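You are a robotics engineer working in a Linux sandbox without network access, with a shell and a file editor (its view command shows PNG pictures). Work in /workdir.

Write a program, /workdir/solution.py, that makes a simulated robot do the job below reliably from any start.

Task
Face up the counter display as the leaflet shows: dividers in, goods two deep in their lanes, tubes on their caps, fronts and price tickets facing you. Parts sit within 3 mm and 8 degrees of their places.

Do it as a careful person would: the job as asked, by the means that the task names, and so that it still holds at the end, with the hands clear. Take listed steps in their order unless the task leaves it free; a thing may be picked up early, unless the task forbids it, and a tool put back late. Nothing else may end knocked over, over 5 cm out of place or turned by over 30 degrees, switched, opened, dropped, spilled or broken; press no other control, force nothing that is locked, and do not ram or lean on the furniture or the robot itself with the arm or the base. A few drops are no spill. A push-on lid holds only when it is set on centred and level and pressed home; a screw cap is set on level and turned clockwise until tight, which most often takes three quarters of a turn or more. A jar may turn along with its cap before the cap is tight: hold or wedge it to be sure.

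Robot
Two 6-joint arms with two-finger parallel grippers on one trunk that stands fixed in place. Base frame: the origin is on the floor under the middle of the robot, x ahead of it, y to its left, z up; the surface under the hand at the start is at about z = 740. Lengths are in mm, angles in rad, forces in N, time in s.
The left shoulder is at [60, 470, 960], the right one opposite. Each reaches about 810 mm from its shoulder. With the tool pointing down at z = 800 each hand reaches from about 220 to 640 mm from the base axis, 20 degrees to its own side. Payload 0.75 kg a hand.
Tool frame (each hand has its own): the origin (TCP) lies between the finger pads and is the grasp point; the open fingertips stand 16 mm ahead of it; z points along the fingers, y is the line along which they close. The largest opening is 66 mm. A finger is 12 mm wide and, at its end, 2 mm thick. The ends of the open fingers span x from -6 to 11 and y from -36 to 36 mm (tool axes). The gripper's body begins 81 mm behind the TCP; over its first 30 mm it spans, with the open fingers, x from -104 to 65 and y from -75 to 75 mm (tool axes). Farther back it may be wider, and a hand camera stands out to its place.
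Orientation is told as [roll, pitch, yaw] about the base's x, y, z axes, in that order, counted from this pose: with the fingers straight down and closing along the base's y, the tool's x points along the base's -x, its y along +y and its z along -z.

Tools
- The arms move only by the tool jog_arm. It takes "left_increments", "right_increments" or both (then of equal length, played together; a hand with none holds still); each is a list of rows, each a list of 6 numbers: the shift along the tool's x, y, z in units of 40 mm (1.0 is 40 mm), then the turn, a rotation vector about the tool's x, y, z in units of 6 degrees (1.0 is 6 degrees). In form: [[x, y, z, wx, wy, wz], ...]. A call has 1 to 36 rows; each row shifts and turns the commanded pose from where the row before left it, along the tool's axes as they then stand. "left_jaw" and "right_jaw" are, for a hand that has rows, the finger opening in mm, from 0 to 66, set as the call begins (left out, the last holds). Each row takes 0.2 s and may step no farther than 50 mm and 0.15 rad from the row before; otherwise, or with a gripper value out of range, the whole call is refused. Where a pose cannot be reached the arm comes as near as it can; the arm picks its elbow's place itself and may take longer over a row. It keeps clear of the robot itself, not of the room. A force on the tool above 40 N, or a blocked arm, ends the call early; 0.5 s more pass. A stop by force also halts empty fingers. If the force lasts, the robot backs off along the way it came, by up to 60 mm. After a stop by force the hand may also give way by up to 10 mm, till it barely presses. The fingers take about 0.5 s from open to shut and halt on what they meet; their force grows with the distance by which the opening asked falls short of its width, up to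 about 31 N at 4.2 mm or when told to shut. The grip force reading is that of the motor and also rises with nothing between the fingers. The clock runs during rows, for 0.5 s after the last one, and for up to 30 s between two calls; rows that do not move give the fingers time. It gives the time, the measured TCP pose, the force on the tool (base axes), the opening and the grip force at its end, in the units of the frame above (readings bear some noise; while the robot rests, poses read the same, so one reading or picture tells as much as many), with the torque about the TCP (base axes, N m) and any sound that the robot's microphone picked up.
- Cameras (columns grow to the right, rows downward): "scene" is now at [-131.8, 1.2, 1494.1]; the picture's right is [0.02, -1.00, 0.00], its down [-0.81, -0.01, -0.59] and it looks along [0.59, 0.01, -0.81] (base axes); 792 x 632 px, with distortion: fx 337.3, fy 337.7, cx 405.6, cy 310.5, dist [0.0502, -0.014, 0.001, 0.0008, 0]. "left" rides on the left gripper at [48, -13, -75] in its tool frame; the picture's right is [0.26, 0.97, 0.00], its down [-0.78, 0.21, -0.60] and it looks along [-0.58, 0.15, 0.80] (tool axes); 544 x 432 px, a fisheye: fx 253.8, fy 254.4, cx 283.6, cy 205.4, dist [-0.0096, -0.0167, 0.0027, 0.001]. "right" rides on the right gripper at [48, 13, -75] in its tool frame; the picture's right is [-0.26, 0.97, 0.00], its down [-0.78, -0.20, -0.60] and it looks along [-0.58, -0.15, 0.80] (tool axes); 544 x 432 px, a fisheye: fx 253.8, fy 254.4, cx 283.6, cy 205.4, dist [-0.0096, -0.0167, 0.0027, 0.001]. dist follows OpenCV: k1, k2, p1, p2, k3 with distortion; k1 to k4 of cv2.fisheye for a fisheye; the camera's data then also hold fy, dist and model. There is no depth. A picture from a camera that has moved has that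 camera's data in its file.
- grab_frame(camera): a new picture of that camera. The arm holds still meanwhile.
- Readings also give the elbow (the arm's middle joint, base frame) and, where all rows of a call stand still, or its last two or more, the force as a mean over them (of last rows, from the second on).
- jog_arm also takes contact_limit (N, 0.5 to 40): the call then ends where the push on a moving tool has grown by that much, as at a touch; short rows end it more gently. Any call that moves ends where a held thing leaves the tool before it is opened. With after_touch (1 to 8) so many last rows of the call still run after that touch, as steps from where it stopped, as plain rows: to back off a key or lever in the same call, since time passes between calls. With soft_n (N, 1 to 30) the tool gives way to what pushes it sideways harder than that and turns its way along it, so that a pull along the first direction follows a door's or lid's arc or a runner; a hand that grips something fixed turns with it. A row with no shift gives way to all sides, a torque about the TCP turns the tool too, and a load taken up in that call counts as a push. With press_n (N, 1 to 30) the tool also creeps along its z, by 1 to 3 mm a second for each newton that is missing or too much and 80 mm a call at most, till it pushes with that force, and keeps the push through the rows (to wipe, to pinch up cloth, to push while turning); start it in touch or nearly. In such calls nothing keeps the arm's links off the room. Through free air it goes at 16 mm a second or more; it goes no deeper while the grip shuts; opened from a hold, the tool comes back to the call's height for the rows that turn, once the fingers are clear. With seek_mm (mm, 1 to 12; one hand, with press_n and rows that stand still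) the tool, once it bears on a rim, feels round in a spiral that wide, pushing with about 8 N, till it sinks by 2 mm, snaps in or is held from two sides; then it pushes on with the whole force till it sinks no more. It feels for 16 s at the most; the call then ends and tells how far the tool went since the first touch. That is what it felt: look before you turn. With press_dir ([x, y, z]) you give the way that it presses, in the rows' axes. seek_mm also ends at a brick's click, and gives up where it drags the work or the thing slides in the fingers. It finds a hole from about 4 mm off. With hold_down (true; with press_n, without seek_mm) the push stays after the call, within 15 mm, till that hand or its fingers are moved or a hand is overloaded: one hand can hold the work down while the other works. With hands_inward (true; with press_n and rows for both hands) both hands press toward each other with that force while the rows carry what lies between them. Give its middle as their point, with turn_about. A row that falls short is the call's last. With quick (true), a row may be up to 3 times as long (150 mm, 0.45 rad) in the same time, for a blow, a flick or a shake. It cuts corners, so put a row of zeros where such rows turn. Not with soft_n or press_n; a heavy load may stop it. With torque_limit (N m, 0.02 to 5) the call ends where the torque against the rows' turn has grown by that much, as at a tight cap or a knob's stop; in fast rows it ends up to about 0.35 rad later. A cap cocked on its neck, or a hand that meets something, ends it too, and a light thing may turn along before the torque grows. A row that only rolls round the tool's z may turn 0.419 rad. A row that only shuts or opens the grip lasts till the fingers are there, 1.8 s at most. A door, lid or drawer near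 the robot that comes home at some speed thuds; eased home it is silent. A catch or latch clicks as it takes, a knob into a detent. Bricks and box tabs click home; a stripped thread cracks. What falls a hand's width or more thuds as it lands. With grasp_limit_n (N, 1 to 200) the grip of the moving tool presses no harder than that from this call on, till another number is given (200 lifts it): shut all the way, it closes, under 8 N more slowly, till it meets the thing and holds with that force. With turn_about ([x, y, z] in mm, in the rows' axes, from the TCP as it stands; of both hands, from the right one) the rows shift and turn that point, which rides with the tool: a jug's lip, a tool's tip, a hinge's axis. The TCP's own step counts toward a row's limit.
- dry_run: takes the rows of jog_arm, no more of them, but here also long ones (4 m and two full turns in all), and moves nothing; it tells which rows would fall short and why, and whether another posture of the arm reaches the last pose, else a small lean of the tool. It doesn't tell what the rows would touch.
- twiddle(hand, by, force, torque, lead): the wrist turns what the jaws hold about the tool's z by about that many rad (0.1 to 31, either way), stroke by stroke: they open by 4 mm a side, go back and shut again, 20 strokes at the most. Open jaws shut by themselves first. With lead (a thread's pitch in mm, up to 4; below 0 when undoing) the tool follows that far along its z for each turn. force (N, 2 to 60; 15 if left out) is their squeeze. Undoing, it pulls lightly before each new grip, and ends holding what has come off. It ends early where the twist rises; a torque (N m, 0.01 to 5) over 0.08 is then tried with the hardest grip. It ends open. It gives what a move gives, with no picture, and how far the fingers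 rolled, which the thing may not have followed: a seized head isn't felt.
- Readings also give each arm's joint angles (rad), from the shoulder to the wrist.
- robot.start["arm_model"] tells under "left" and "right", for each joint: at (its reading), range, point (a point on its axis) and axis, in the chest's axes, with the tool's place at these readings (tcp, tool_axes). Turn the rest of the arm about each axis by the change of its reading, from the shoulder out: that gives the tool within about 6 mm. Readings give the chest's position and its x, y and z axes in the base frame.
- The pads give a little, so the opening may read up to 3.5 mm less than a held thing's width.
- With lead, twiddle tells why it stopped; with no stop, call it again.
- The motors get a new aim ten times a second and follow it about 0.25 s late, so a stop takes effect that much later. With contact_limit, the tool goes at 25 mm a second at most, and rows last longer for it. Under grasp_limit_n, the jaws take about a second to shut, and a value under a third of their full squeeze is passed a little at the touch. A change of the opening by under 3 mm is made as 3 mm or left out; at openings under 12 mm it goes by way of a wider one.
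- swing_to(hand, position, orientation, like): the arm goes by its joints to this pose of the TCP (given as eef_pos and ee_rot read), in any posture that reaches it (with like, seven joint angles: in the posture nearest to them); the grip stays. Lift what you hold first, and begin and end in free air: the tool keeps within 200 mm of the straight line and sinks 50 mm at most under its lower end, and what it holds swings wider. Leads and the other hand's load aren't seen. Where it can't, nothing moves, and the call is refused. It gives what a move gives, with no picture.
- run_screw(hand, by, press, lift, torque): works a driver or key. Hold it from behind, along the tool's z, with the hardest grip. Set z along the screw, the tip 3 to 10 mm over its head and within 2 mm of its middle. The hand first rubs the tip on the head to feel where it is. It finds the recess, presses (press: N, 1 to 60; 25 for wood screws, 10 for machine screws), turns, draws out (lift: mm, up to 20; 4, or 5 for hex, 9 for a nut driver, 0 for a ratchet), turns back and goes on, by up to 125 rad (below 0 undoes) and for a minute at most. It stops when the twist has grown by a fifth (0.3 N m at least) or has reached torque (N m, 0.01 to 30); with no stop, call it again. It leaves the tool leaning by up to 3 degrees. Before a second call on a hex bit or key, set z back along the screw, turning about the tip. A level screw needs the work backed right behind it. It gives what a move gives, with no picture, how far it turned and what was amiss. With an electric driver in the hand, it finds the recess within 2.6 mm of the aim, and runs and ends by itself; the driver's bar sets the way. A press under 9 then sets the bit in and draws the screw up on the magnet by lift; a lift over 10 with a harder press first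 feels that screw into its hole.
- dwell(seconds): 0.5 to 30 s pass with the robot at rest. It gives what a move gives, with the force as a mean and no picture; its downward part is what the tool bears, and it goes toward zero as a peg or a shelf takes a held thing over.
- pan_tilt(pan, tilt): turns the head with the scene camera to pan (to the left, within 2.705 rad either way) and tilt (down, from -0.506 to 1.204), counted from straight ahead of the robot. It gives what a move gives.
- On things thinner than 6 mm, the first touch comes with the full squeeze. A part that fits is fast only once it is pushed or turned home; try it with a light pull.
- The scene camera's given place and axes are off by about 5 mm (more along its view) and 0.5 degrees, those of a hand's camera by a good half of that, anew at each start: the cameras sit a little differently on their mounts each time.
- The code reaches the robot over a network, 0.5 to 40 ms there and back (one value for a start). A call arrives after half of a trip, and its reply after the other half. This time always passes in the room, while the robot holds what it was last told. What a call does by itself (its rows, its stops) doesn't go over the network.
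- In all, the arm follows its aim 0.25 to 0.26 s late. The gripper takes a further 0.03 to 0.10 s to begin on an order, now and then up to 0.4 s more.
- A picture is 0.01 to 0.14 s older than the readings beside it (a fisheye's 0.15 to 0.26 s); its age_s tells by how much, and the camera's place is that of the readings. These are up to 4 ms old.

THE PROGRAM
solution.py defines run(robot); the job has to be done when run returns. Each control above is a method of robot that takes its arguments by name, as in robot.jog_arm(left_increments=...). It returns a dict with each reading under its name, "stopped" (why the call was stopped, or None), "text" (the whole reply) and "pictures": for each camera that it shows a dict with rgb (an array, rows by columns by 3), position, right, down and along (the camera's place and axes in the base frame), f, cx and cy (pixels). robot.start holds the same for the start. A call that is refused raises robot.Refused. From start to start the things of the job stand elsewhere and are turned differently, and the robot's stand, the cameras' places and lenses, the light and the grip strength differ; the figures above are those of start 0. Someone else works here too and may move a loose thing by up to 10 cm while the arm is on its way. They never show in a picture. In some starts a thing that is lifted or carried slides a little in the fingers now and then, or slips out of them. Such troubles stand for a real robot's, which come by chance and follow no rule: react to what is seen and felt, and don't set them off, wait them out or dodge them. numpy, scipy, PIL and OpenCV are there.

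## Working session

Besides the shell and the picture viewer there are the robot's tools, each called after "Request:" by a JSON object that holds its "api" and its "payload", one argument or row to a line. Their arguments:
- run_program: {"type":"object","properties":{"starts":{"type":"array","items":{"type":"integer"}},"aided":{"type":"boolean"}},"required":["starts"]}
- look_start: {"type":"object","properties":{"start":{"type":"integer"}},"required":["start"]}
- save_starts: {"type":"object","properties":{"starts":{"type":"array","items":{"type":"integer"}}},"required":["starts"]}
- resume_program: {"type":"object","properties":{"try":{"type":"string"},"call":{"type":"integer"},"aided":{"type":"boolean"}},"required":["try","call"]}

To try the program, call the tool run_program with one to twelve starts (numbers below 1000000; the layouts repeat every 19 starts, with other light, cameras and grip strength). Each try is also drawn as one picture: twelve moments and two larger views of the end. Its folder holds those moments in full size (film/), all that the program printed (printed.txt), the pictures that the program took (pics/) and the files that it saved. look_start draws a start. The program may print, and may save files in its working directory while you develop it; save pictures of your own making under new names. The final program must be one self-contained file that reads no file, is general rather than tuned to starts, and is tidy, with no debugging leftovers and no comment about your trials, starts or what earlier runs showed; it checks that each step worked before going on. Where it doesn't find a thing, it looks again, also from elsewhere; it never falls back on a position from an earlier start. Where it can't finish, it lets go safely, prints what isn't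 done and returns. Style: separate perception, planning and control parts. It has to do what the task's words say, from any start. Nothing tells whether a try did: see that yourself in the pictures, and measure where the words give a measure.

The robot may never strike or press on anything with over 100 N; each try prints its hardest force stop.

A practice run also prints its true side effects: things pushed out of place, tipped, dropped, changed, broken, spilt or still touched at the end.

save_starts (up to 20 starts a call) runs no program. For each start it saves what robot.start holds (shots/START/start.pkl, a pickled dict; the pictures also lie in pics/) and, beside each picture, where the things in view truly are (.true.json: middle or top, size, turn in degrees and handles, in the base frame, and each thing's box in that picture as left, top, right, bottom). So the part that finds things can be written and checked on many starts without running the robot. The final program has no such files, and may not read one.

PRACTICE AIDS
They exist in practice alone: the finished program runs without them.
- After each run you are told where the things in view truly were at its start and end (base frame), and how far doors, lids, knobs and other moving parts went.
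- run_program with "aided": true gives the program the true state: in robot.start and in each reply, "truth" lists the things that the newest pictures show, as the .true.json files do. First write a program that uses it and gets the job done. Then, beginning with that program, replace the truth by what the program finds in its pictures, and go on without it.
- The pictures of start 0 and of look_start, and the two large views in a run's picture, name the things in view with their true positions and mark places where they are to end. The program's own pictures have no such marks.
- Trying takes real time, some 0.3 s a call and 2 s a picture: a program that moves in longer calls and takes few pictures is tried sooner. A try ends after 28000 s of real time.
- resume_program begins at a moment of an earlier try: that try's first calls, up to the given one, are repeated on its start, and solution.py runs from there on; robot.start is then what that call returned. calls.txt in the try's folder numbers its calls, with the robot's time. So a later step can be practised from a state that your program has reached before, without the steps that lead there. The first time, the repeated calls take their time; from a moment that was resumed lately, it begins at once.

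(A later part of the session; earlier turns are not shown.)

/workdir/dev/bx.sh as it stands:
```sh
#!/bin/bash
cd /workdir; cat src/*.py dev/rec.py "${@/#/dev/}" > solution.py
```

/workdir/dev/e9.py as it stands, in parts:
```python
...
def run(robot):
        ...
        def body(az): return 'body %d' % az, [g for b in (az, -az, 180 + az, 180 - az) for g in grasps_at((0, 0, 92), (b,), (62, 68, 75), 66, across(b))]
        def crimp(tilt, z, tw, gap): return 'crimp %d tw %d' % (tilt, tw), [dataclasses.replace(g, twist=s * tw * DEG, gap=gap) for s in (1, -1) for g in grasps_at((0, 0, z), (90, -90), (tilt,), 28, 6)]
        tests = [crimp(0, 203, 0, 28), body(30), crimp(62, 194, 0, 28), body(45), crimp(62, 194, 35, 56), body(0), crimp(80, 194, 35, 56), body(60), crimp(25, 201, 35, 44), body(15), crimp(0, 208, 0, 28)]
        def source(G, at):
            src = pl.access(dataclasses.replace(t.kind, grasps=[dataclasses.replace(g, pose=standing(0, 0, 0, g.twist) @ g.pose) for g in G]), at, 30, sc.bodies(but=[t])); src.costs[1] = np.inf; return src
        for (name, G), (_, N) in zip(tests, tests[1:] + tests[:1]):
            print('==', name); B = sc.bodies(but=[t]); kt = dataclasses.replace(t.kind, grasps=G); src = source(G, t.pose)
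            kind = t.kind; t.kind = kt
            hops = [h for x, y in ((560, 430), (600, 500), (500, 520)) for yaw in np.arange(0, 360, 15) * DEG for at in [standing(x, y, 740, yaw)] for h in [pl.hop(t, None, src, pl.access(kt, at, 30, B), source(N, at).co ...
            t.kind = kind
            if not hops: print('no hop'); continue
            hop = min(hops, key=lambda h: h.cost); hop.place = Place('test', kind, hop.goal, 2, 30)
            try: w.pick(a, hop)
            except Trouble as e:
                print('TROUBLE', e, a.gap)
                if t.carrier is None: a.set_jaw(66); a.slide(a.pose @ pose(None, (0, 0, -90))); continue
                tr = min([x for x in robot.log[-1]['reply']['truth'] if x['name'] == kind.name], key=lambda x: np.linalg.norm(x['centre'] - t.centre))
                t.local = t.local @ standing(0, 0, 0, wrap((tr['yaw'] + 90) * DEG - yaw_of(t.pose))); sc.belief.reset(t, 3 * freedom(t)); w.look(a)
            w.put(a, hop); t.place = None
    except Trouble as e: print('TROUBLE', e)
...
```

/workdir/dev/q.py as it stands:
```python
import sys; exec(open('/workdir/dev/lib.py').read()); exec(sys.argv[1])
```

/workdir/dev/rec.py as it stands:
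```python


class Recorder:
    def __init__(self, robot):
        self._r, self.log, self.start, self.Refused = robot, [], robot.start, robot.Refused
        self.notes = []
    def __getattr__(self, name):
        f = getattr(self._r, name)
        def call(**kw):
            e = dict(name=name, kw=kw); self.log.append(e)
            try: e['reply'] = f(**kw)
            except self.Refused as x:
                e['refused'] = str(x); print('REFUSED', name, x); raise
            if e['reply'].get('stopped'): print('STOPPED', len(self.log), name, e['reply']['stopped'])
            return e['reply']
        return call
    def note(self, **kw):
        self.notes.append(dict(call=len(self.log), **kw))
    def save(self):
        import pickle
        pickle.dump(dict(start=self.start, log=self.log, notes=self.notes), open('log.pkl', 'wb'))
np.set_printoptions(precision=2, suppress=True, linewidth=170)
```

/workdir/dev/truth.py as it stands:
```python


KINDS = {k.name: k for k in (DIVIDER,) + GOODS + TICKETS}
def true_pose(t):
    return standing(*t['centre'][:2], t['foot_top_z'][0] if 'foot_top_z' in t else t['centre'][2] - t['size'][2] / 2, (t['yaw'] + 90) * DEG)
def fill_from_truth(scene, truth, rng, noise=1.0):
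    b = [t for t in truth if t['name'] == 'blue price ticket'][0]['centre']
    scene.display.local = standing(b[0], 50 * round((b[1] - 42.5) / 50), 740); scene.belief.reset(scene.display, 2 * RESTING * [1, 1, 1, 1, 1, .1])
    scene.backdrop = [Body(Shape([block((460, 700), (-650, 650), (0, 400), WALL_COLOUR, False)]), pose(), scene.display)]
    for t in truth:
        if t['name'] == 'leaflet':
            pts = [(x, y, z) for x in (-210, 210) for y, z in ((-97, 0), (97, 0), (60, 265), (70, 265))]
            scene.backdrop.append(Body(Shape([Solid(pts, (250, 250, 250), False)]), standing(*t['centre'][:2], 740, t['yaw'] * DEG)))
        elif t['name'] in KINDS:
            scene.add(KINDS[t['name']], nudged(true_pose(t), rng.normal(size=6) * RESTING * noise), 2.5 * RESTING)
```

Request:
{"api": "run_program", "payload": {
  "starts": [2],
  "aided": true
}}

```text
start 2: the program ran to its end; ended at 83 s after 56 calls; force stops 0; side effects: fu blue front on the floor; picture: runs/012_start2/film.png
truly, at the start (base frame, mm): lane divider middle [436.0, 228.0, 767.0], turned -149.0 degrees; lane divider middle [401.0, -83.0, 767.0], turned -160.0 degrees; lane divider middle [307.0, -414.0, 767.0], turned 69.0 degrees; orange tube middle [488.0, 102.0, 835.0], turned -68.0 degrees; orange tube middle [423.0, -591.0, 835.0], turned 34.0 degrees; orange price ticket middle [358.0, -277.0, 770.0], turned -90.0 degrees; navy tube middle [586.0, -344.0, 840.0], turned -131.0 degrees; navy tube middle [311.0, 129.0, 840.0], turned -23.0 degrees; blue price ticket middle [358.0, -107.0, 770.0], turned -90.0 degrees; white tube middle [413.0, 346.0, 825.0], turned 69.0 degrees; white tube middle [551.0, -432.0, 825.0], turned -8.0 degrees; white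 price ticket middle [358.0, -22.0, 770.0], turned -90.0 degrees; green serum box middle [465.0, -403.0, 807.0], turned -104.0 degrees; green serum box middle [671.0, 195.0, 807.0], turned -48.0 degrees; green price ticket middle [358.0, -192.0, 770.0], turned -90.0 degrees
truly, at the end (base frame, mm): lane divider middle [436.0, 228.0, 767.0], turned -149.0 degrees; lane divider middle [401.0, -83.0, 767.0], turned -160.0 degrees; lane divider middle [307.0, -414.0, 767.0], turned 69.0 degrees; orange tube middle [488.0, 102.0, 835.0], turned -68.0 degrees; orange tube middle [423.0, -591.0, 835.0], turned 34.0 degrees; orange price ticket middle [358.0, -277.0, 770.0], turned -90.0 degrees; navy tube middle [586.0, -344.0, 840.0], turned -131.0 degrees; navy tube middle [302.0, 532.0, 17.0], turned -109.0 degrees; blue price ticket middle [358.0, -107.0, 770.0], turned -90.0 degrees; white tube middle [413.0, 346.0, 825.0], turned 69.0 degrees; white tube middle [551.0, -432.0, 825.0], turned -8.0 degrees; white price ticket middle [358.0, -22.0, 770.0], turned -90.0 degrees; green serum box middle [465.0, -403.0, 807.0], turned -104.0 degrees; green serum box middle [671.0, 195.0, 807.0], turned -48.0 degrees; green price ticket middle [358.0, -192.0, 770.0], turned -90.0 degrees; sealed sign clips carton middle [880.0, 390.0, 965.0], turned -91.0 degrees
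15 things
  #7 l d 4.1/2.0 [D84]  0.5s
  #9 l d 0.6/0.1 [D83]  0.4s
== crimp 0 tw 0
#9 t=18 navy tube          [311. 130.] -> test             ( 142  670  150) l h203 tilt  0 az   90 cost 2.1
  #12 l d 0.9/0.2 [D86 *nt77] err   0.2   0.8   0.0 yaw  -1.0 tilt 0/0.0 at -47.0 279.5  -0.0 0.3s
  #14 l d 0.3/0.2 [D88 *nt68] err   0.1   0.8  -0.0 yaw  -0.8 tilt 0/0.0 at -47.0 279.5  -0.0 0.3s
  #18 l d 0.5/0.1 [D87 *nt69] err  -0.8   1.1   0.6 yaw   0.2 tilt 0/0.2 at -45.7 276.5  79.5 in hand  -0.3  -0.2  -1.7|  0.3  -0.4  -0.4 0.4s
  holds: gap 6.5 (width 6.0) grip 22.3
  #21 l d 0.5/0.1 [*nt80] err   0.2  -1.0   1.1 yaw  -0.3 tilt 0/0.2 at 144.0 668.8  80.0 in hand  -0.4  -0.2  -1.8|  0.3  -0.3  -0.2 0.1s
  #23 l d 0.0/0.0 [*nt80] err  -0.1  -0.3   1.6 yaw   0.0 tilt 1/0.1 at 142.3 670.8  11.5 in hand  -0.4  -0.2  -1.9|  0.3  -0.3  -0.2 0.1s
  #29 l d 0.0/0.0 [*nt79] err   0.0  -0.6   1.8 yaw  -0.3 tilt 1/0.5 at 142.9 669.9   2.7 in hand  -0.4  -0.3  -2.0|  0.3  -0.3  -0.1 0.1s
  #31 l d 0.0/0.0 [*nt80] err   0.7  -1.2   1.8 yaw  -0.4 tilt 2/1.2 at 140.2 670.6  -3.3 in hand  -0.4  -0.3  -2.1|  0.2  -0.4  -0.1 0.1s
  #34 l d 0.0/0.0 [*nt81] err   0.2  -0.8   1.6 yaw  -0.3 tilt 0/0.1 at 144.0 670.1   4.5 in hand  -0.4  -0.3  -2.3|  0.1  -0.4  -0.0 0.1s
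  #36 l d 0.0/0.0 [*nt81] err   0.8  -1.3   1.7 yaw  -0.3 tilt 2/1.2 at 138.2 670.7  -3.3 in hand  -0.3  -0.4  -2.4| -0.0  -0.4  -0.0 0.1s
  #42 l d 0.0/0.0 [*nt79] err  -0.4  -0.8   2.2 yaw  -0.2 tilt 0/0.1 at 143.2 669.8   4.2 in hand  -0.3  -0.4  -2.5| -0.2  -0.4   0.0 0.1s
  #44 l d 0.0/0.0 [*nt80] err   0.4  -0.9   2.2 yaw  -0.2 tilt 1/0.6 at 140.8 671.1  -0.9 in hand  -0.3  -0.4  -2.5| -0.2  -0.5   0.0 0.1s
  #51 l d 0.0/0.0 [*nt80] err   0.0  -1.1   1.9 yaw  -0.2 tilt 0/0.2 at 143.8 669.8   3.9 in hand  -0.3  -0.5  -2.6| -0.3  -0.5   0.0 0.1s
  #53 l d 0.0/0.0 [*nt83] err   0.3  -0.9   2.2 yaw  -0.2 tilt 1/1.0 at 140.2 669.9  -4.9 in hand  -0.3  -0.5  -2.6| -0.4  -0.6   0.0 0.1s
  #56 l d 0.0/0.0 [*nt0] err 196.6 -11.9 823.0 yaw 168.8 tilt 96/0.0 at 140.2 669.9  -0.1 0.1s
TROUBLE the navy tube is not where it was expected
```

```bash
cd /workdir && sed -i 's/((560, 430), (600, 500), (500, 520))/((560, 420), (610, 430), (520, 440))/' dev/e9.py && sed -i "s/hop.place = Place('test', kind, hop.goal, 2, 30)/hop.place = None/" dev/e9.py && dev/bx.sh truth.py spy.py e9.py
```

```text
(no output)
```

Request:
{"api": "run_program", "payload": {
  "starts": [2],
  "aided": true
}}

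```text
start 2: the program ran to its end; ended at 409 s after 216 calls; force stops 0; side effects: none; picture: runs/013_start2/film.png
truly, at the start (base frame, mm): lane divider middle [436.0, 228.0, 767.0], turned -149.0 degrees; lane divider middle [401.0, -83.0, 767.0], turned -160.0 degrees; lane divider middle [307.0, -414.0, 767.0], turned 69.0 degrees; orange tube middle [488.0, 102.0, 835.0], turned -68.0 degrees; orange tube middle [423.0, -591.0, 835.0], turned 34.0 degrees; orange price ticket middle [358.0, -277.0, 770.0], turned -90.0 degrees; navy tube middle [586.0, -344.0, 840.0], turned -131.0 degrees; navy tube middle [311.0, 129.0, 840.0], turned -23.0 degrees; blue price ticket middle [358.0, -107.0, 770.0], turned -90.0 degrees; white tube middle [413.0, 346.0, 825.0], turned 69.0 degrees; white tube middle [551.0, -432.0, 825.0], turned -8.0 degrees; white price ticket middle [358.0, -22.0, 770.0], turned -90.0 degrees; green serum box middle [465.0, -403.0, 807.0], turned -104.0 degrees; green serum box middle [671.0, 195.0, 807.0], turned -48.0 degrees; green price ticket middle [358.0, -192.0, 770.0], turned -90.0 degrees
truly, at the end (base frame, mm): lane divider middle [436.0, 228.0, 767.0], turned -149.0 degrees; lane divider middle [401.0, -83.0, 767.0], turned -160.0 degrees; lane divider middle [307.0, -414.0, 767.0], turned 69.0 degrees; orange tube middle [488.0, 102.0, 835.0], turned -68.0 degrees; orange tube middle [423.0, -591.0, 835.0], turned 34.0 degrees; orange price ticket middle [358.0, -277.0, 770.0], turned -90.0 degrees; navy tube middle [586.0, -344.0, 840.0], turned -131.0 degrees; navy tube middle [616.0, 424.0, 840.0], turned 45.0 degrees; blue price ticket middle [358.0, -107.0, 770.0], turned -90.0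 degrees; white tube middle [413.0, 346.0, 825.0], turned 69.0 degrees; white tube middle [551.0, -432.0, 825.0], turned -8.0 degrees; white price ticket middle [358.0, -22.0, 770.0], turned -90.0 degrees; green serum box middle [465.0, -403.0, 807.0], turned -104.0 degrees; green serum box middle [671.0, 195.0, 807.0], turned -48.0 degrees; green price ticket middle [358.0, -192.0, 770.0], turned -90.0 degrees; sealed sign clips carton middle [880.0, 390.0, 965.0], turned -91.0 degrees
  0.4|  0.3  -0.8   1.2 0.0s
  #170 l d 1.5/0.2 [*nt70] err  -1.4  -1.1   0.0 yaw  -0.2 tilt 0/0.0 at 202.4 574.2  -0.0 0.2s
== body 60
#170 t=321 navy tube          [562. 423.] -> spot             ( 251  581  165) l h 92 tilt 62 az  120 cost 3.0
  #175 l d 0.8/0.2 [*nt65] err  -0.6  -0.7   0.0 yaw  -0.0 tilt 0/0.0 at 203.3 574.6  -0.0 0.2s
  #177 l d 1.2/0.3 [*nt55] err  -0.5  -0.3   0.0 yaw  -0.1 tilt 0/0.0 at 203.4 575.1  -0.0 0.1s
  #181 l d 0.6/0.2 [*nt69] err   0.1   0.9   0.2 yaw  -0.3 tilt 0/1.0 at 201.2 622.6  54.2 in hand  -0.8  -0.4  -1.6|  0.7  -0.6   0.7 0.1s
  holds: gap 40.9 (width 41.3) grip 22.1
  #183 l d 0.3/0.1 [*nt66] err   0.2   0.8   0.8 yaw   0.5 tilt 0/0.2 at 238.0 624.6  50.8 in hand  -0.5  -0.5  -1.8|  1.1  -0.6   0.4 0.2s
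  #185 l d 0.6/0.1 [D92 *nt59] err   0.6   1.5   1.7 yaw   0.3 tilt 0/0.4 at 252.2 582.2  14.6 in hand  -0.2  -0.5  -2.0|  1.3  -0.7   0.3 0.2s
  #187 l d 0.2/0.0 [D100 *nt58] err   0.3   1.4   1.8 yaw   0.3 tilt 1/0.9 at 252.7 582.3   7.8 in hand   0.1  -0.6  -2.2|  1.4  -0.7   0.2 0.3s
  #189 l d 0.2/0.0 [D93 *nt46] err   0.5   1.7   2.3 yaw   0.7 tilt 0/0.4 at 251.0 580.9   2.3 in hand   0.3  -0.6  -2.3|  1.5  -0.9   0.2 0.2s
  #192 l d 0.4/0.2 [*nt70] err   0.3  -0.2  -0.0 yaw   1.2 tilt 0/0.0 at 250.3 579.1  -0.0 0.1s
== crimp 25 tw 35
#192 t=365 navy tube          [609. 428.] -> spot             ( 251  581  135) l h201 tilt 25 az  270 cost 1.2
  #198 l d 0.8/0.1 [*nt85] err   0.3  -0.1  -0.0 yaw   0.8 tilt 0/0.0 at 250.2 579.2  -0.0 0.1s
  #200 l d 0.2/0.0 [D94 *nt76] err   0.2  -0.0  -0.0 yaw   0.6 tilt 0/0.0 at 250.2 579.3  -0.0 0.2s
  #204 l d 0.1/0.0 [*nt71] err  -2.5   3.9  -1.3 yaw   0.4 tilt 2/0.7 at 234.1 566.2  74.7 in hand  -1.0  -0.5   1.4| -0.9   0.3   3.3 0.1s
  holds: gap 6.1 (width 6.0) grip 22.7
  #206 l d 0.2/0.1 [*nt68] err  -2.9   2.8  -0.6 yaw   0.1 tilt 2/0.1 at 235.1 567.2  76.4 in hand  -1.1  -0.6   1.3| -1.1   0.3   3.5 0.1s
  #208 l d 0.4/0.1 [*nt66] err  -2.8   3.2  -1.0 yaw   0.3 tilt 3/0.1 at 250.3 582.6  12.9 in hand  -1.1  -0.6   1.1| -1.2   0.3   3.5 0.1s
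  #211 l d 0.2/0.1 [*nt68] err  -3.0   2.6  -0.6 yaw  -0.1 tilt 3/0.3 at 253.0 580.4   4.4 in hand  -1.0  -0.7   1.0| -1.2   0.3   3.5 0.1s
  #213 l d 0.2/0.0 [*nt70] err  -1.9   3.4  -0.7 yaw  -0.1 tilt 2/0.5 at 251.2 581.8   0.3 in hand  -1.0  -0.7   0.9| -1.2   0.3   3.5 0.1s
  #216 l d 0.3/0.1 [*nt22] err  -5.7   6.5  -0.0 yaw  -0.1 tilt 0/0.0 at 251.2 581.8  -0.0 0.3s
TROUBLE the navy tube is not where it was expected
```

```bash
cd /workdir; cut -c1-170 runs/013*/printed.txt
```

```text
15 things
  #7 l d 4.1/2.0 [D84]  0.6s
  #9 l d 1.0/0.2 [D84]  0.5s
== crimp 0 tw 0
#9 t=18 navy tube          [311. 130.] -> spot             ( 162  590  135) l h203 tilt  0 az   90 cost 2.1
  #12 l d 1.0/0.5 [D86 *nt78] err   0.3   0.8   0.0 yaw  -1.0 tilt 0/0.0 at -46.8 279.4  -0.0 0.4s
  #14 l d 0.5/0.1 [D88 *nt66] err   0.3   0.8  -0.0 yaw  -0.8 tilt 0/0.0 at -46.8 279.4  -0.0 0.4s
  #18 l d 0.4/0.1 [D89 *nt67] err  -0.7   0.4   0.1 yaw   0.3 tilt 0/0.2 at -46.6 276.7  80.1 in hand   0.5  -0.2   0.2|  0.2  -0.4  -0.3 0.5s
  holds: gap 5.8 (width 6.0) grip 22.0
  #21 l d 1.1/0.2 [*nt75] err   0.3   0.5   1.4 yaw  -0.2 tilt 1/0.1 at 163.9 589.6  80.3 in hand   0.6  -0.3  -0.0|  0.2  -0.5  -0.2 0.1s
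  #23 l d 0.6/0.1 [*nt73] err   1.3   0.5   1.6 yaw   0.1 tilt 1/0.1 at 161.8 589.3  11.6 in hand   0.5  -0.3  -0.1|  0.2  -0.4  -0.1 0.1s
  #26 l d 0.0/0.0 [*nt75] err   1.3   0.2   2.1 yaw   0.0 tilt 1/0.2 at 163.5 589.1   4.0 in hand   0.6  -0.3  -0.3|  0.1  -0.4  -0.1 0.1s
  #28 l d 0.0/0.0 [*nt74] err   0.8   0.5   2.3 yaw  -0.1 tilt 1/0.6 at 162.4 589.5   2.3 in hand   0.6  -0.3  -0.4|  0.2  -0.4  -0.0 0.1s
  #31 l d 0.9/0.1 [*nt84] err   1.0   0.7  -0.0 yaw  -0.1 tilt 0/0.0 at 161.4 589.7  -0.1 0.1s
== body 30
#31 t=58 navy tube          [520. 440.] -> spot             ( 201  570  150) l h 92 tilt 62 az  150 cost 2.7
  #35 l d 1.1/0.1 [*nt80] err   0.8   1.0  -0.0 yaw   0.0 tilt 0/0.0 at 161.0 590.1  -0.1 0.2s
  #37 l d 0.6/0.2 [*nt72] err   0.6   1.2  -0.0 yaw   0.1 tilt 0/0.0 at 160.6 590.3  -0.0 0.1s
  #41 l d 0.6/0.1 [*nt76] err  -0.0   2.2   0.8 yaw  -0.3 tilt 0/0.3 at 147.3 633.5  51.8 in hand   0.2   0.1  -0.8|  0.0   0.0   0.4 0.1s
  holds: gap 48.6 (width 49.9) grip 21.8
  #43 l d 0.6/0.1 [*nt70] err  -0.7   1.4   0.1 yaw  -0.2 tilt 1/0.3 at 176.7 607.3  50.1 in hand   0.1   0.2  -0.8| -0.0   0.1   0.5 0.2s
  #45 l d 0.6/0.2 [D93 *nt55] err  -1.6   0.8  -0.9 yaw  -0.2 tilt 0/0.2 at 200.8 570.3  12.1 in hand   0.1   0.2  -0.8|  0.0   0.2   0.4 0.2s
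  #48 l d 1.0/0.2 [D93 *nt56] err  -0.0   0.9  -0.1 yaw   0.1 tilt 1/1.2 at 204.0 571.3   5.9 in hand   0.1   0.2  -0.7| -0.0   0.1   0.4 0.3s
  #50 l d 0.2/0.1 [D89 *nt56] err  -0.5   1.9   0.1 yaw   0.3 tilt 0/0.7 at 202.5 570.6   0.1 in hand   0.0   0.2  -0.7| -0.0   0.0   0.4 0.3s
  #53 l d 0.1/0.1 [*nt81] err   0.6   1.0  -0.0 yaw   1.1 tilt 0/0.0 at 202.7 570.1  -0.1 0.2s
== crimp 62 tw 0
#53 t=98 navy tube          [562. 420.] -> spot             ( 201  570  150) l h194 tilt 62 az  270 cost 2.2
  #59 l d 0.9/0.2 [*nt62] err   0.6   0.9  -0.0 yaw   0.8 tilt 0/0.0 at 202.6 570.1  -0.1 0.1s
  #61 l d 0.1/0.1 [*nt67] err   0.6   0.9  -0.0 yaw   0.7 tilt 0/0.0 at 202.6 570.1  -0.1 0.1s
  #66 l d 0.1/0.0 [*nt89] err   2.1  -1.5   0.1 yaw  -0.7 tilt 0/1.1 at 183.6 528.3  52.1 in hand  -1.2   0.4  -0.0| -0.7  -0.1  -0.6 0.1s
  holds: gap 6.8 (width 6.0) grip 22.1
  #68 l d 0.0/0.0 [*nt91] err   1.8  -1.5  -0.7 yaw   0.0 tilt 1/0.2 at 179.0 532.9  53.3 in hand  -1.3   0.5   0.1| -0.7  -0.1  -0.6 0.1s
  #70 l d 0.1/0.0 [*nt87] err   1.5  -2.0  -0.3 yaw   0.1 tilt 1/0.2 at 201.5 570.9  11.7 in hand  -1.4   0.5   0.2| -0.7  -0.1  -0.7 0.1s
  #72 l d 0.0/0.0 [*nt87] err   2.1  -1.3  -0.5 yaw   0.1 tilt 1/0.4 at 202.7 567.6   5.5 in hand  -1.5   0.5   0.2| -0.7  -0.1  -0.7 0.1s
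  #74 l d 0.0/0.0 [*nt85] err   1.8  -0.7  -0.3 yaw  -0.8 tilt 1/0.6 at 200.3 570.4  -0.4 in hand  -1.6   0.5   0.3| -0.7  -0.1  -0.7 0.1s
  #77 l d 1.0/0.2 [*nt60] err   1.1  -1.6  -0.0 yaw  -0.5 tilt 0/0.0 at 198.9 571.8  -0.0 0.1s
== body 45
#77 t=143 navy tube          [558. 421.] -> spot             ( 251  581  165) l h 92 tilt 62 az  135 cost 3.7
  #82 l d 0.5/0.1 [*nt79] err   0.8  -0.5  -0.0 yaw  -0.5 tilt 0/0.0 at 198.5 573.2  -0.0 0.2s
  #84 l d 0.4/0.1 [*nt69] err   0.7  -0.2  -0.0 yaw  -0.4 tilt 0/0.0 at 198.3 573.5  -0.0 0.2s
  #89 l d 0.3/0.1 [*nt63] err   0.2   0.7  -0.8 yaw  -2.3 tilt 0/0.7 at 184.7 617.9  52.2 in hand  -0.9  -0.0  -1.3| -0.2  -0.2  -0.5 0.2s
  holds: gap 43.9 (width 45.8) grip 21.3
  #91 l d 0.4/0.1 [*nt64] err  -0.4   0.0  -0.4 yaw  -1.7 tilt 0/0.4 at 227.5 618.9  51.6 in hand  -1.0  -0.0  -1.3|  0.0  -0.3  -0.6 0.2s
  #93 l d 1.0/0.3 [D94 *nt53] err  -0.0  -0.4   0.6 yaw  -1.7 tilt 0/0.0 at 250.6 579.4  12.6 in hand  -0.7  -0.1  -1.3|  0.2  -0.3  -0.8 0.3s
  #96 l d 0.8/0.2 [D94 *nt54] err   0.4   0.5   0.4 yaw  -0.8 tilt 1/0.5 at 250.6 581.9   1.4 in hand  -0.6  -0.1  -1.4|  0.3  -0.4  -1.0 0.3s
  #98 l d 0.2/0.0 [D95 *nt54] err  -0.1   0.4   0.6 yaw  -1.2 tilt 1/0.5 at 252.3 582.8   0.6 in hand  -0.5  -0.1  -1.4|  0.4  -0.5  -1.1 0.3s
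  #101 l d 0.6/0.1 [*nt73] err   0.5  -0.3  -0.0 yaw   0.3 tilt 0/0.0 at 253.2 582.4  -0.0 0.2s
== crimp 62 tw 35
#101 t=189 navy tube          [612. 432.] -> spot             ( 251  581  135) l h194 tilt 62 az  270 cost 0.7
  #106 l d 0.3/0.2 [*nt74] err   0.3  -0.2  -0.0 yaw   0.1 tilt 0/0.0 at 253.1 582.6  -0.0 0.1s
  #108 l d 0.6/0.1 [*nt67] err   0.4  -0.2  -0.0 yaw  -0.0 tilt 0/0.0 at 253.1 582.6  -0.0 0.1s
  #112 l d 0.1/0.0 [*nt71] err  -1.7  -3.3   1.3 yaw  -1.0 tilt 0/0.9 at 224.2 548.3  52.2 in hand   0.5   0.7   0.2|  2.0  -0.2  -2.2 0.1s
  holds: gap 7.0 (width 6.0) grip 22.3
  #114 l d 0.0/0.0 [*nt73] err  -0.8  -3.7   1.0 yaw  -0.9 tilt 1/0.6 at 219.6 549.2  52.9 in hand   0.6   0.8   0.5|  1.9  -0.3  -2.5 0.1s
  #116 l d 0.1/0.0 [*nt74] err  -0.2  -2.9   0.7 yaw  -0.8 tilt 1/0.2 at 250.5 579.6  12.7 in hand   0.7   0.9   0.7|  1.9  -0.3  -2.7 0.1s
  #118 l d 0.0/0.0 [*nt74] err  -0.1  -3.7   0.5 yaw  -0.4 tilt 1/0.3 at 252.0 579.7   5.5 in hand   0.7   0.9   0.9|  1.9  -0.2  -2.8 0.1s
  #120 l d 0.0/0.0 [*nt79] err   0.2  -2.5   0.7 yaw  -0.6 tilt 1/0.5 at 253.2 582.1   0.7 in hand   0.7   0.9   1.2|  1.9  -0.1  -2.8 0.1s
  #123 l d 1.2/0.3 [*nt67] err   0.9  -0.8   0.0 yaw  -0.5 tilt 0/0.0 at 252.5 585.4  -0.0 0.1s
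== body 0
#123 t=231 navy tube          [612. 434.] -> spot             ( 201  571  120) l h 92 tilt 68 az  180 cost 0.9
  #129 l d 0.8/0.2 [*nt75] err   1.4  -0.4   0.0 yaw  -0.4 tilt 0/0.0 at 253.0 585.8  -0.0 0.1s
  #131 l d 1.1/0.2 [*nt73] err   1.4  -0.3   0.0 yaw  -0.4 tilt 0/0.0 at 253.0 585.9  -0.0 0.1s
  #135 l d 0.5/0.1 [*nt85] err   1.0   0.2  -0.8 yaw  -0.7 tilt 0/0.8 at 217.2 618.7  45.2 in hand  -1.1   0.2  -0.3| -0.1  -0.6   0.6 0.1s
  holds: gap 52.0 (width 53.7) grip 21.8
  #137 l d 0.5/0.1 [*nt84] err   1.4   0.1  -2.0 yaw  -1.0 tilt 1/0.4 at 175.3 610.3  46.0 in hand  -1.2   0.2  -0.3| -0.2  -0.6   0.6 0.1s
  #139 l d 0.4/0.2 [D98 *nt75] err   1.4   0.6  -1.9 yaw  -0.9 tilt 1/0.1 at 199.9 569.8  12.1 in hand  -1.3   0.2  -0.2| -0.2  -0.6   0.5 0.2s
  #141 l d 0.4/0.1 [D92 *nt76] err   0.7   0.9  -1.5 yaw  -0.6 tilt 1/1.1 at 203.2 572.3   6.5 in hand  -1.4   0.3  -0.1| -0.3  -0.6   0.5 0.2s
  #143 l d 0.2/0.0 [D90 *nt74] err   1.2   0.9  -1.5 yaw  -0.5 tilt 0/0.5 at 200.4 570.4  -1.5 in hand  -1.4   0.3  -0.2| -0.1  -0.6   0.6 0.2s
  #146 l d 0.4/0.0 [*nt81] err   1.0  -0.1   0.0 yaw  -0.3 tilt 0/0.0 at 200.6 569.9  -0.0 0.1s
== crimp 80 tw 35
#146 t=276 navy tube          [560. 419.] -> spot             ( 201  571  150) l h194 tilt 80 az  270 cost 2.9
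  #152 l d 0.4/0.2 [*nt76] err   0.9  -0.0   0.0 yaw   0.3 tilt 0/0.0 at 200.5 570.1  -0.0 0.1s
  #154 l d 0.5/0.1 [*nt74] err   0.8  -0.0   0.0 yaw   0.4 tilt 0/0.0 at 200.5 570.0  -0.0 0.1s
  #159 l d 0.1/0.0 [*nt80] err  -1.6  -3.4   0.1 yaw   0.4 tilt 0/0.3 at 180.8 524.8  36.0 in hand  -0.9   0.2  -0.1| -0.1  -0.2   0.5 0.1s
  holds: gap 5.2 (width 6.0) grip 22.5
  #161 l d 0.1/0.0 [*nt81] err  -2.6  -4.0  -0.5 yaw   0.3 tilt 0/0.3 at 174.7 526.7  36.4 in hand  -1.2   0.3   0.0|  0.1  -0.4   0.8 0.1s
  #163 l d 0.1/0.0 [*nt83] err  -2.4  -3.7  -1.1 yaw   0.3 tilt 0/0.4 at 197.6 571.2  10.8 in hand  -1.4   0.4   0.2|  0.2  -0.5   0.9 0.1s
  #165 l d 0.0/0.0 [*nt84] err  -1.9  -4.1  -0.9 yaw   0.3 tilt 2/0.9 at 202.0 568.9   7.0 in hand  -1.6   0.5   0.3|  0.3  -0.7   1.0 0.1s
  #167 l d 0.0/0.0 [*nt86] err  -2.1  -3.8  -1.3 yaw   0.3 tilt 0/0.5 at 200.0 571.8  -1.3 in hand  -1.7   0.5   0.4|  0.3  -0.8   1.2 0.0s
  #170 l d 1.5/0.2 [*nt70] err  -1.4  -1.1   0.0 yaw  -0.2 tilt 0/0.0 at 202.4 574.2  -0.0 0.2s
== body 60
#170 t=321 navy tube          [562. 423.] -> spot             ( 251  581  165) l h 92 tilt 62 az  120 cost 3.0
  #175 l d 0.8/0.2 [*nt65] err  -0.6  -0.7   0.0 yaw  -0.0 tilt 0/0.0 at 203.3 574.6  -0.0 0.2s
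  #177 l d 1.2/0.3 [*nt55] err  -0.5  -0.3   0.0 yaw  -0.1 tilt 0/0.0 at 203.4 575.1  -0.0 0.1s
  #181 l d 0.6/0.2 [*nt69] err   0.1   0.9   0.2 yaw  -0.3 tilt 0/1.0 at 201.2 622.6  54.2 in hand  -0.8  -0.4  -1.6|  0.7  -0.6   0.7 0.1s
  holds: gap 40.9 (width 41.3) grip 22.1
  #183 l d 0.3/0.1 [*nt66] err   0.2   0.8   0.8 yaw   0.5 tilt 0/0.2 at 238.0 624.6  50.8 in hand  -0.5  -0.5  -1.8|  1.1  -0.6   0.4 0.2s
  #185 l d 0.6/0.1 [D92 *nt59] err   0.6   1.5   1.7 yaw   0.3 tilt 0/0.4 at 252.2 582.2  14.6 in hand  -0.2  -0.5  -2.0|  1.3  -0.7   0.3 0.2s
  #187 l d 0.2/0.0 [D100 *nt58] err   0.3   1.4   1.8 yaw   0.3 tilt 1/0.9 at 252.7 582.3   7.8 in hand   0.1  -0.6  -2.2|  1.4  -0.7   0.2 0.3s
  #189 l d 0.2/0.0 [D93 *nt46] err   0.5   1.7   2.3 yaw   0.7 tilt 0/0.4 at 251.0 580.9   2.3 in hand   0.3  -0.6  -2.3|  1.5  -0.9   0.2 0.2s
  #192 l d 0.4/0.2 [*nt70] err   0.3  -0.2  -0.0 yaw   1.2 tilt 0/0.0 at 250.3 579.1  -0.0 0.1s
== crimp 25 tw 35
#192 t=365 navy tube          [609. 428.] -> spot             ( 251  581  135) l h201 tilt 25 az  270 cost 1.2
  #198 l d 0.8/0.1 [*nt85] err   0.3  -0.1  -0.0 yaw   0.8 tilt 0/0.0 at 250.2 579.2  -0.0 0.1s
  #200 l d 0.2/0.0 [D94 *nt76] err   0.2  -0.0  -0.0 yaw   0.6 tilt 0/0.0 at 250.2 579.3  -0.0 0.2s
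  #204 l d 0.1/0.0 [*nt71] err  -2.5   3.9  -1.3 yaw   0.4 tilt 2/0.7 at 234.1 566.2  74.7 in hand  -1.0  -0.5   1.4| -0.9   0.3   3.3 0.1s
  holds: gap 6.1 (width 6.0) grip 22.7
  #206 l d 0.2/0.1 [*nt68] err  -2.9   2.8  -0.6 yaw   0.1 tilt 2/0.1 at 235.1 567.2  76.4 in hand  -1.1  -0.6   1.3| -1.1   0.3   3.5 0.1s
  #208 l d 0.4/0.1 [*nt66] err  -2.8   3.2  -1.0 yaw   0.3 tilt 3/0.1 at 250.3 582.6  12.9 in hand  -1.1  -0.6   1.1| -1.2   0.3   3.5 0.1s
  #211 l d 0.2/0.1 [*nt68] err  -3.0   2.6  -0.6 yaw  -0.1 tilt 3/0.3 at 253.0 580.4   4.4 in hand  -1.0  -0.7   1.0| -1.2   0.3   3.5 0.1s
  #213 l d 0.2/0.0 [*nt70] err  -1.9   3.4  -0.7 yaw  -0.1 tilt 2/0.5 at 251.2 581.8   0.3 in hand  -1.0  -0.7   0.9| -1.2   0.3   3.5 0.1s
  #216 l d 0.3/0.1 [*nt22] err  -5.7   6.5  -0.0 yaw  -0.1 tilt 0/0.0 at 251.2 581.8  -0.0 0.3s
TROUBLE the navy tube is not where it was expected
```

View /workdir/runs/007_start2/film.png

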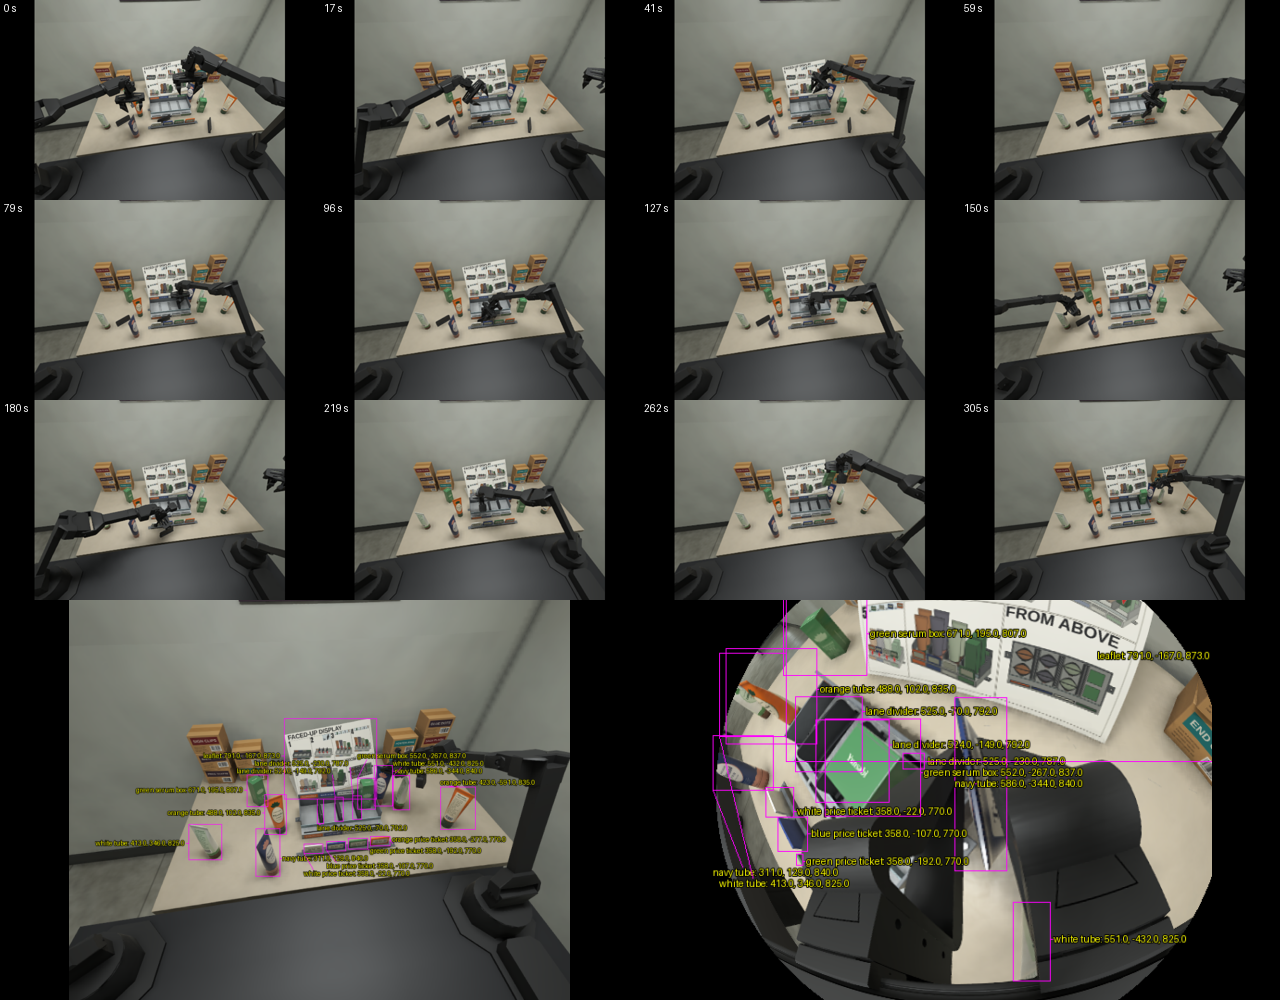

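```bash
cd /workdir && ls -la v | head -60; cat shots/0/pics/000_scene.true.json | head -c 1500; ls shots/0/pics start0 start0/pics
```

```text
total 7612
drwxr-xr-x 2 agent agent    4096 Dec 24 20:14 .
drwxr-xr-x 9 agent agent    4096 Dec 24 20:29 ..
-rw-r--r-- 1 agent agent 1702656 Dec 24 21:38 a.png
-rw-r--r-- 1 agent agent 2298666 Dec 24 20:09 all0.png
-rw-r--r-- 1 agent agent 2270974 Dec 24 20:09 all1.png
-rw-r--r-- 1 agent agent 1483363 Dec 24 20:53 b.png
-rw-r--r-- 1 agent agent   19468 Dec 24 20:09 truth.txt
{"time_s": 0.0, "things": [{"name": "lane divider", "centre": [340.0, 142.0, 767.0], "size": [16.0, 110.0, 55.0], "yaw": -6.0, "tilt": 0, "foot_top_z": [740.0, 795.0], "box": [332, 320, 376, 338]}, {"name": "lane divider", "centre": [328.0, -76.0, 767.0], "size": [16.0, 110.0, 55.0], "yaw": 135.0, "tilt": 0, "foot_top_z": [740.0, 795.0], "box": [421, 315, 456, 353]}, {"name": "lane divider", "centre": [402.0, -354.0, 767.0], "size": [16.0, 110.0, 55.0], "yaw": -23.0, "tilt": 0, "foot_top_z": [740.0, 795.0], "box": [519, 299, 567, 326]}, {"name": "orange tube", "centre": [466.0, 238.0, 835.0], "size": [67.0, 47.0, 190.0], "yaw": 28.0, "tilt": 0, "foot_top_z": [740.0, 930.0], "box": [309, 252, 335, 302]}, {"name": "orange tube", "centre": [606.0, -459.0, 835.0], "size": [67.0, 47.0, 190.0], "yaw": -111.0, "tilt": 0, "foot_top_z": [740.0, 930.0], "box": [552, 208, 601, 268]}, {"name": "orange price ticket", "centre": [408.0, -178.0, 770.0], "size": [70.0, 5.0, 52.0], "yaw": -90.0, "tilt": 0, "foot_top_z": [744.0, 796.0], "box": [461, 301, 491, 312]}, {"name": "navy tube", "centre": [506.0, -303.0, 840.0], "size": [70.0, 47.0, 200.0], "yaw": -92.0, "tilt": 0, "foot_top_z": [740.0, 940.0], "box": [506, 234, 550, 293]}, {"name": "navy tube", "centre": [384.0, 434.0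, 840.0], "size": [70.0, 47.0, 200.0], "yaw": -134.0, "tilt": 0, "foot_top_z": [740.0, 940.0], "box": [208, 259, 258, 325]}, {"name": "blue price ticket", "centre": [408.0, -8.0, 770.0], "size": [70.0, 5.0, 52.0], "yaw": shots/0/pics:
000_left.json
000_left.png
000_left.true.json
000_right.json
000_right.png
000_right.true.json
000_scene.json
000_scene.png
000_scene.true.json

start0:
pics

start0/pics:
000_left.json
000_left.png
000_right.json
000_right.png
000_scene.json
000_scene.png
```

```bash
cd /workdir/dev && ls ../runs/006*/pics | head -100 | tr '\n' ' '; cat e4.py; cat plate.py; cat dba.py
```

```text
000_left.json 000_left.png 000_right.json 000_right.png 000_scene.json 000_scene.png 006_scene.json 006_scene.png 010_left.json 010_left.png 015_left.json 015_left.png 021_left.json 021_left.png 026_left.json 026_left.png 031_left.json 031_left.png 038_left.json 038_left.png 042_left.json 042_left.png 046_left.json 046_left.png 053_left.json 053_left.png 057_left.json 057_left.png 060_left.json 060_left.png 068_left.json 068_left.png 071_left.json 071_left.png 075_left.json 075_left.png 079_left.json 079_left.png 083_left.json 083_left.png 087_left.json 087_left.png 090_left.json 090_left.png 097_left.json 097_left.png 103_left.json 103_left.png 105_left.json 105_left.png 109_left.json 109_left.png 114_left.json 114_left.png 117_left.json 117_left.png 125_right.json 125_right.png 131_right.json 131_right.png 134_right.json 134_right.png 138_right.json 138_right.png 141_right.json 141_right.png 144_right.json 144_right.png 148_right.json 148_right.png 151_right.json 151_right.png 156_right.json 156_right.png 159_right.json 159_right.png 162_right.json 162_right.png 166_right.json 166_right.png 169_right.json 169_right.png 174_right.json 174_right.png 177_right.json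 177_right.png 182_right.json 182_right.png 186_right.json 186_right.png 190_right.json 190_right.png 193_right.json 193_right.png 199_right.json 199_right.png 205_right.json 205_right.png 208_right.json 208_right.png 

def camera_mount(hand):
    s = -SIDES[hand]
    z = unit([-0.578, 0.151*s, 0.802]); x = unit([0.256*s, 0.967, 0]); x = unit(x - z*(x@z))
    return pose(np.c_[x, np.cross(z, x), z], [48, -13*s, -75])
def truth_bodies(truth):
    B = [Body(Shape([block(*[(-s/2, s/2) for s in t['size']])]), standing(*t['centre'], t['yaw']*DEG)) for t in truth if t['name'] != 'leaflet']
    b = [t for t in truth if t['name'] == 'blue price ticket'][0]['centre']; x0, y0 = b[0], b[1]-42.5
    D = Shape([block((72,234),(-167,167),(0,46)), block((228,234),(-167,167),(0,100)), block((108,234),(163,167),(0,75)), block((108,234),(-167,-163),(0,75)), block((-14,14),(-172,172),(0,16))])
    B += [Body(D, standing(x0, y0, 740)), Body(Shape([block((-128,620),(-650,650),(-40,0))]), standing(x0, y0, 740)), Body(Shape([block((460,700),(-650,650),(0,400))]), standing(x0, y0, 740))]
    for t in truth:
        if t['name'] == 'leaflet':
            pts = [(x, y, z) for x in (-210, 210) for y, z in ((-97, 0), (97, 0), (60, 265), (70, 265))]
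            B.append(Body(Shape([Solid(pts)]), standing(*t['centre'][:2], 740, t['yaw']*DEG)))
    return B, x0, y0
def view_postures(arm, mover, at, dist, az, el, room=25):
    out = []
    along = np.array([np.cos(az)*np.cos(el), np.sin(az)*np.cos(el), -np.sin(el)])
    for roll in np.arange(0, 360, 20)*DEG:
        x = unit(np.cross(along, UP)); C = pose(np.c_[x, np.cross(along, x), along] @ turn_z(roll) @ turn_x(-0.2), at - dist*along)
        for q in arm.model.solve(C @ inverse(camera_mount(arm.hand))):
            if arm.model.slack(q) > 0.1 and abs(q[4]) > 0.3: out.append(q)
    if not out: return []
    out = np.array(out); out = out[mover.clearance(out) >= room]
    return sorted(out, key=lambda q: np.linalg.norm((q-arm.q)*JOINT_WEIGHT))
PARK = np.array([-0.6, -0.6, 1.9, 0, 1.5, 0])
def run(robot):
    robot = Recorder(robot); rng = np.random.default_rng(0)
    try:
        truth = list(robot.start['truth']); arms = {h: Arm(robot, h) for h in SIDES}
        bodies, x0, y0 = truth_bodies(truth)
        def go(a, q):
            r = Mover(a.model, bodies).route(a.q, q, rng)
            if r is None: print('no route'); return False
            for g in r:
                q0 = a.q; a.travel([g]); robot.note(kind='move', hand=a.hand, q0=q0, goal=g, q=a.q, drift=a.drift.copy())
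                print(a.hand, 'err', (a.q-g)*1000, 'drift', a.drift*1000, 'dir', np.sign(g-q0).astype(int), 'mm', a.reading[:3,3]-a.model.tool(g)[:3,3])
            return True
        for a in arms.values():
            a.swing(a.q + [0, -0.03, 0, 0, 0, 0]); go(a, PARK)
        r = robot.grab_frame(camera='scene'); truth = r['truth']; print(len(truth), [t['name'] for t in truth])
        bodies, x0, y0 = truth_bodies(truth)
        def shoot(a, at, dist, az, el, tag, room=25):
            for q in view_postures(a, Mover(a.model, bodies), np.array(at, float), dist, az*DEG, el*DEG, room)[:3]:
                if go(a, q):
                    robot.grab_frame(camera=a.hand); robot.note(kind='pic', hand=a.hand, tag=tag, q=a.q, reading=a.reading); return True
            return False
        for h, a in arms.items():
            for t in truth:
                if 'ticket' in t['name'] or t['name'] == 'leaflet' or (t['centre'][1] > y0) != (h == 'left'): continue
                n = 0
                for k in range(8):
                    az = t['yaw'] + 45*k; d = 165 if 'divider' in t['name'] else 200
                    if 'tube' not in t['name'] and k % 2 == 0 and k > 2: continue
                    for el in ((15, 30, 45) if k % 2 == 0 else (45, 60)):
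                        if shoot(a, t['centre'], d, az, el, t): n += 1; break
                print(t['name'], n)
            s = -SIDES[h]
            for at, d, az, el in (((82, 40*s, 30), 140, 0, 75), ((82, 100*s, 30), 140, -60*s, 60), ((82, 100*s, 30), 150, -30*s, 35), ((130, 80*s, 30), 150, 0, 70), ((190, 80*s, 30), 165, -20*s, 55), ((0, 60*s, 30), 150, 0, 40), ((0, 100*s, 30), 150, -70*s, 55)):
                print('tray', shoot(a, np.array(at)+[x0, y0, 740], d, az, el, 'tray', 18))
            go(a, PARK)
    finally:
        robot.save()
exec(open('mdl.py').read())
ims=[]
for st in (0,4,7,14):
    d=pickle.load(open(f'../shots/{st}/start.pkl','rb')); v=View(d['pictures']['scene'])
    Y,X=np.meshgrid(np.arange(1000,-1000,-2.5),np.arange(1200,100,-2.5))
    P=np.stack([X,Y,X*0+740],-1); px=v.pixels(P); im=(v.sample(px)*v.shows(px)[...,None])[:,:,::-1].astype(np.uint8).copy()
    for u in range(-900,1000,100):
        x=int((1000-u)/2.5); im[::5,x]=(0,0,255); cv2.putText(im,str(u),(x-12,12),0,.33,(0,0,255))
    for z in range(200,1200,100):
        y=int((1200-z)/2.5); im[y,::5]=(0,0,255); cv2.putText(im,str(z),(0,y),0,.35,(0,0,255))
    ims.append(im)
tile(ims,'a.png',2)
exec(open('lib.py').read()); import sys
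src=open('err1.py').read(); exec(src[src.index('SH={'):src.index('def mount_fix')]); exec(src[src.index('def world'):src.index("if __name__")])
L=load(6); D={d['tag']:d for d in pickle.load(open('err1.pkl','rb')) if d['sup']>.6}
B,tb=world(2)
for b in B[:-1]:
    if b.shape.centre[2]>80: b.local=b.local@standing(1.4,0,0)
O=[b.local for b in B]; V=[]
for c,d in D.items():
    v=View(L['log'][c-1]['reply']['pictures'][d['h']]); tool=nudged(d['tool'],d['x']); v.pose=tool@d['mount']; al=B+[tb,Body(hand_shape(66),tool)]; balance(v,al); V.append((v,al))
L=load(7)
for c in (7,9,12,14,16,19,21):
    v,_,al=replay(L,c); V.append((v,B+[tb,al[-1]]))
P0=np.vstack([s.points for s in DISPLAY.solids if s.tracked]); P0[:,1]=abs(P0[:,1]); keys=[(a,x) for a in range(3) for x in np.unique(P0[:,a].round(2)) if not (a==2 and x==0)]
I=np.zeros(len(keys)); X=np.zeros((len(B),6)); m=len(keys); n=m+6*len(B)+6*len(V)
for it in range(6):
    H=np.zeros((n,n)); g=np.zeros(n); E=[]; cnt=np.zeros(m)
    for vi,(v,al) in enumerate(V):
        for bi,b in enumerate(B):
            if np.linalg.norm(b.centre-v.pose[:3,3])>520: continue
            e=expected_edges(v,b,al)
            if len(e.points)<8: continue
            S=np.zeros((len(e.points),3,m))
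            if b.shape is DISPLAY:
                for k,(a,x) in enumerate(keys): S[:,a,k]=(abs((abs(e.points[:,a]) if a==1 else e.points[:,a])-x)<.004)*(np.sign(e.points[:,1]) if a==1 else 1)
            P=transform(b.pose,e.points+S@I); e.pixels=v.pixels(P); match_edges(v,e,e.noise*(3.5 if it<3 else 2))
            r=lambda P:np.sum((v.pixels(P)-e.found)*e.normals,1); r0=r(P); G=np.stack([(r(P+.01*a)-r0)/.01 for a in np.eye(3)],1)
            J=np.c_[np.einsum('na,nak->nk',G,S),G,np.cross(P-b.pose[:3,3],G),-G,-np.cross(P-v.pose[:3,3],G)]
            w=e.weight/(1+(r0/(1.5 if it<3 else .8)/e.noise)**2)**2/e.noise**2; idx=np.r_[0:m,m+6*bi+np.arange(6),m+6*len(B)+6*vi+np.arange(6)]
            H[np.ix_(idx,idx)]+=J.T@(J*w[:,None]); g[idx]+=J.T@(w*r0); E.append((r0,e.weight)); cnt+=(abs(J[:,:m])>.1).sum(0)
    s=np.r_[np.full(m,1.),np.tile([.1,.1,.02,1e-4,1e-4,.005],len(B)),np.tile([5,5,5,.02,.02,.02],len(V))]; s[m+6*len(B)-6:m+6*len(B)]=[.01,.01,1e-5,1e-5,1e-5,1e-5]
    x=np.r_[I,X.ravel(),np.zeros(6*len(V))]; d=-np.linalg.solve(H+np.diag(s**-2),g+x/s**2); I+=d[:m]; X+=d[m:m+6*len(B)].reshape(-1,6)
    for b,o,x in zip(B,O,X): b.local=nudged(o,x)
    for (v,al),x in zip(V,d[m+6*len(B):].reshape(-1,6)): v.pose=nudged(v.pose,x)
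r,w=map(np.concatenate,zip(*E)); print('median',np.median(abs(r[w>.5]))); sd=np.sqrt(np.diag(np.linalg.inv(H+np.diag(s**-2))))
for a in range(3): print('xyz'[a],'; '.join('%.1f->%.2f(%.2f)'%(x,x+I[k],sd[k]) for k,(aa,x) in enumerate(keys) if aa==a and cnt[k]>5))
print(' | '.join('%.1f %.1f'%(*x[:2],) for x in X))
```

```bash
cd /workdir/dev && OMP_NUM_THREADS=1 python3 q.py "
L=load(7); t=[t for t in truth_at(L,151) if t['name']=='leaflet']; print(t)
t=t[0]; out=[]
for c in (149,151,135):
    v,B,al=replay(L,c)
    T=standing(*t['centre'][:2],740,t['yaw']*DEG)
    print(t['yaw'])
    u,w=np.meshgrid(np.arange(-215,215,.33),np.arange(150,-5,-.33))
    for s in (1,):
        a=np.array([0,-97,0]); b=np.array([0,60,265]); d=unit(b-a)
        P=transform(T,a+u[...,None]*[1,0,0]+w[...,None]*d)
        px=v.pixels(P); out.append(np.clip(v.sample(px)*v.shows(px)[...,None]*.9,0,255)[:,:,::-1].astype(np.uint8))
tile(out,'a.png',1)
"
```

```text
[{'name': 'leaflet', 'centre': [791.0, -167.0, 873.0], 'size': [420.0, 193.0, 265.0], 'yaw': -77.0, 'tilt': 0, 'foot_top_z': [740.0, 1005.0]}]
-77.0
-77.0
-77.0
```

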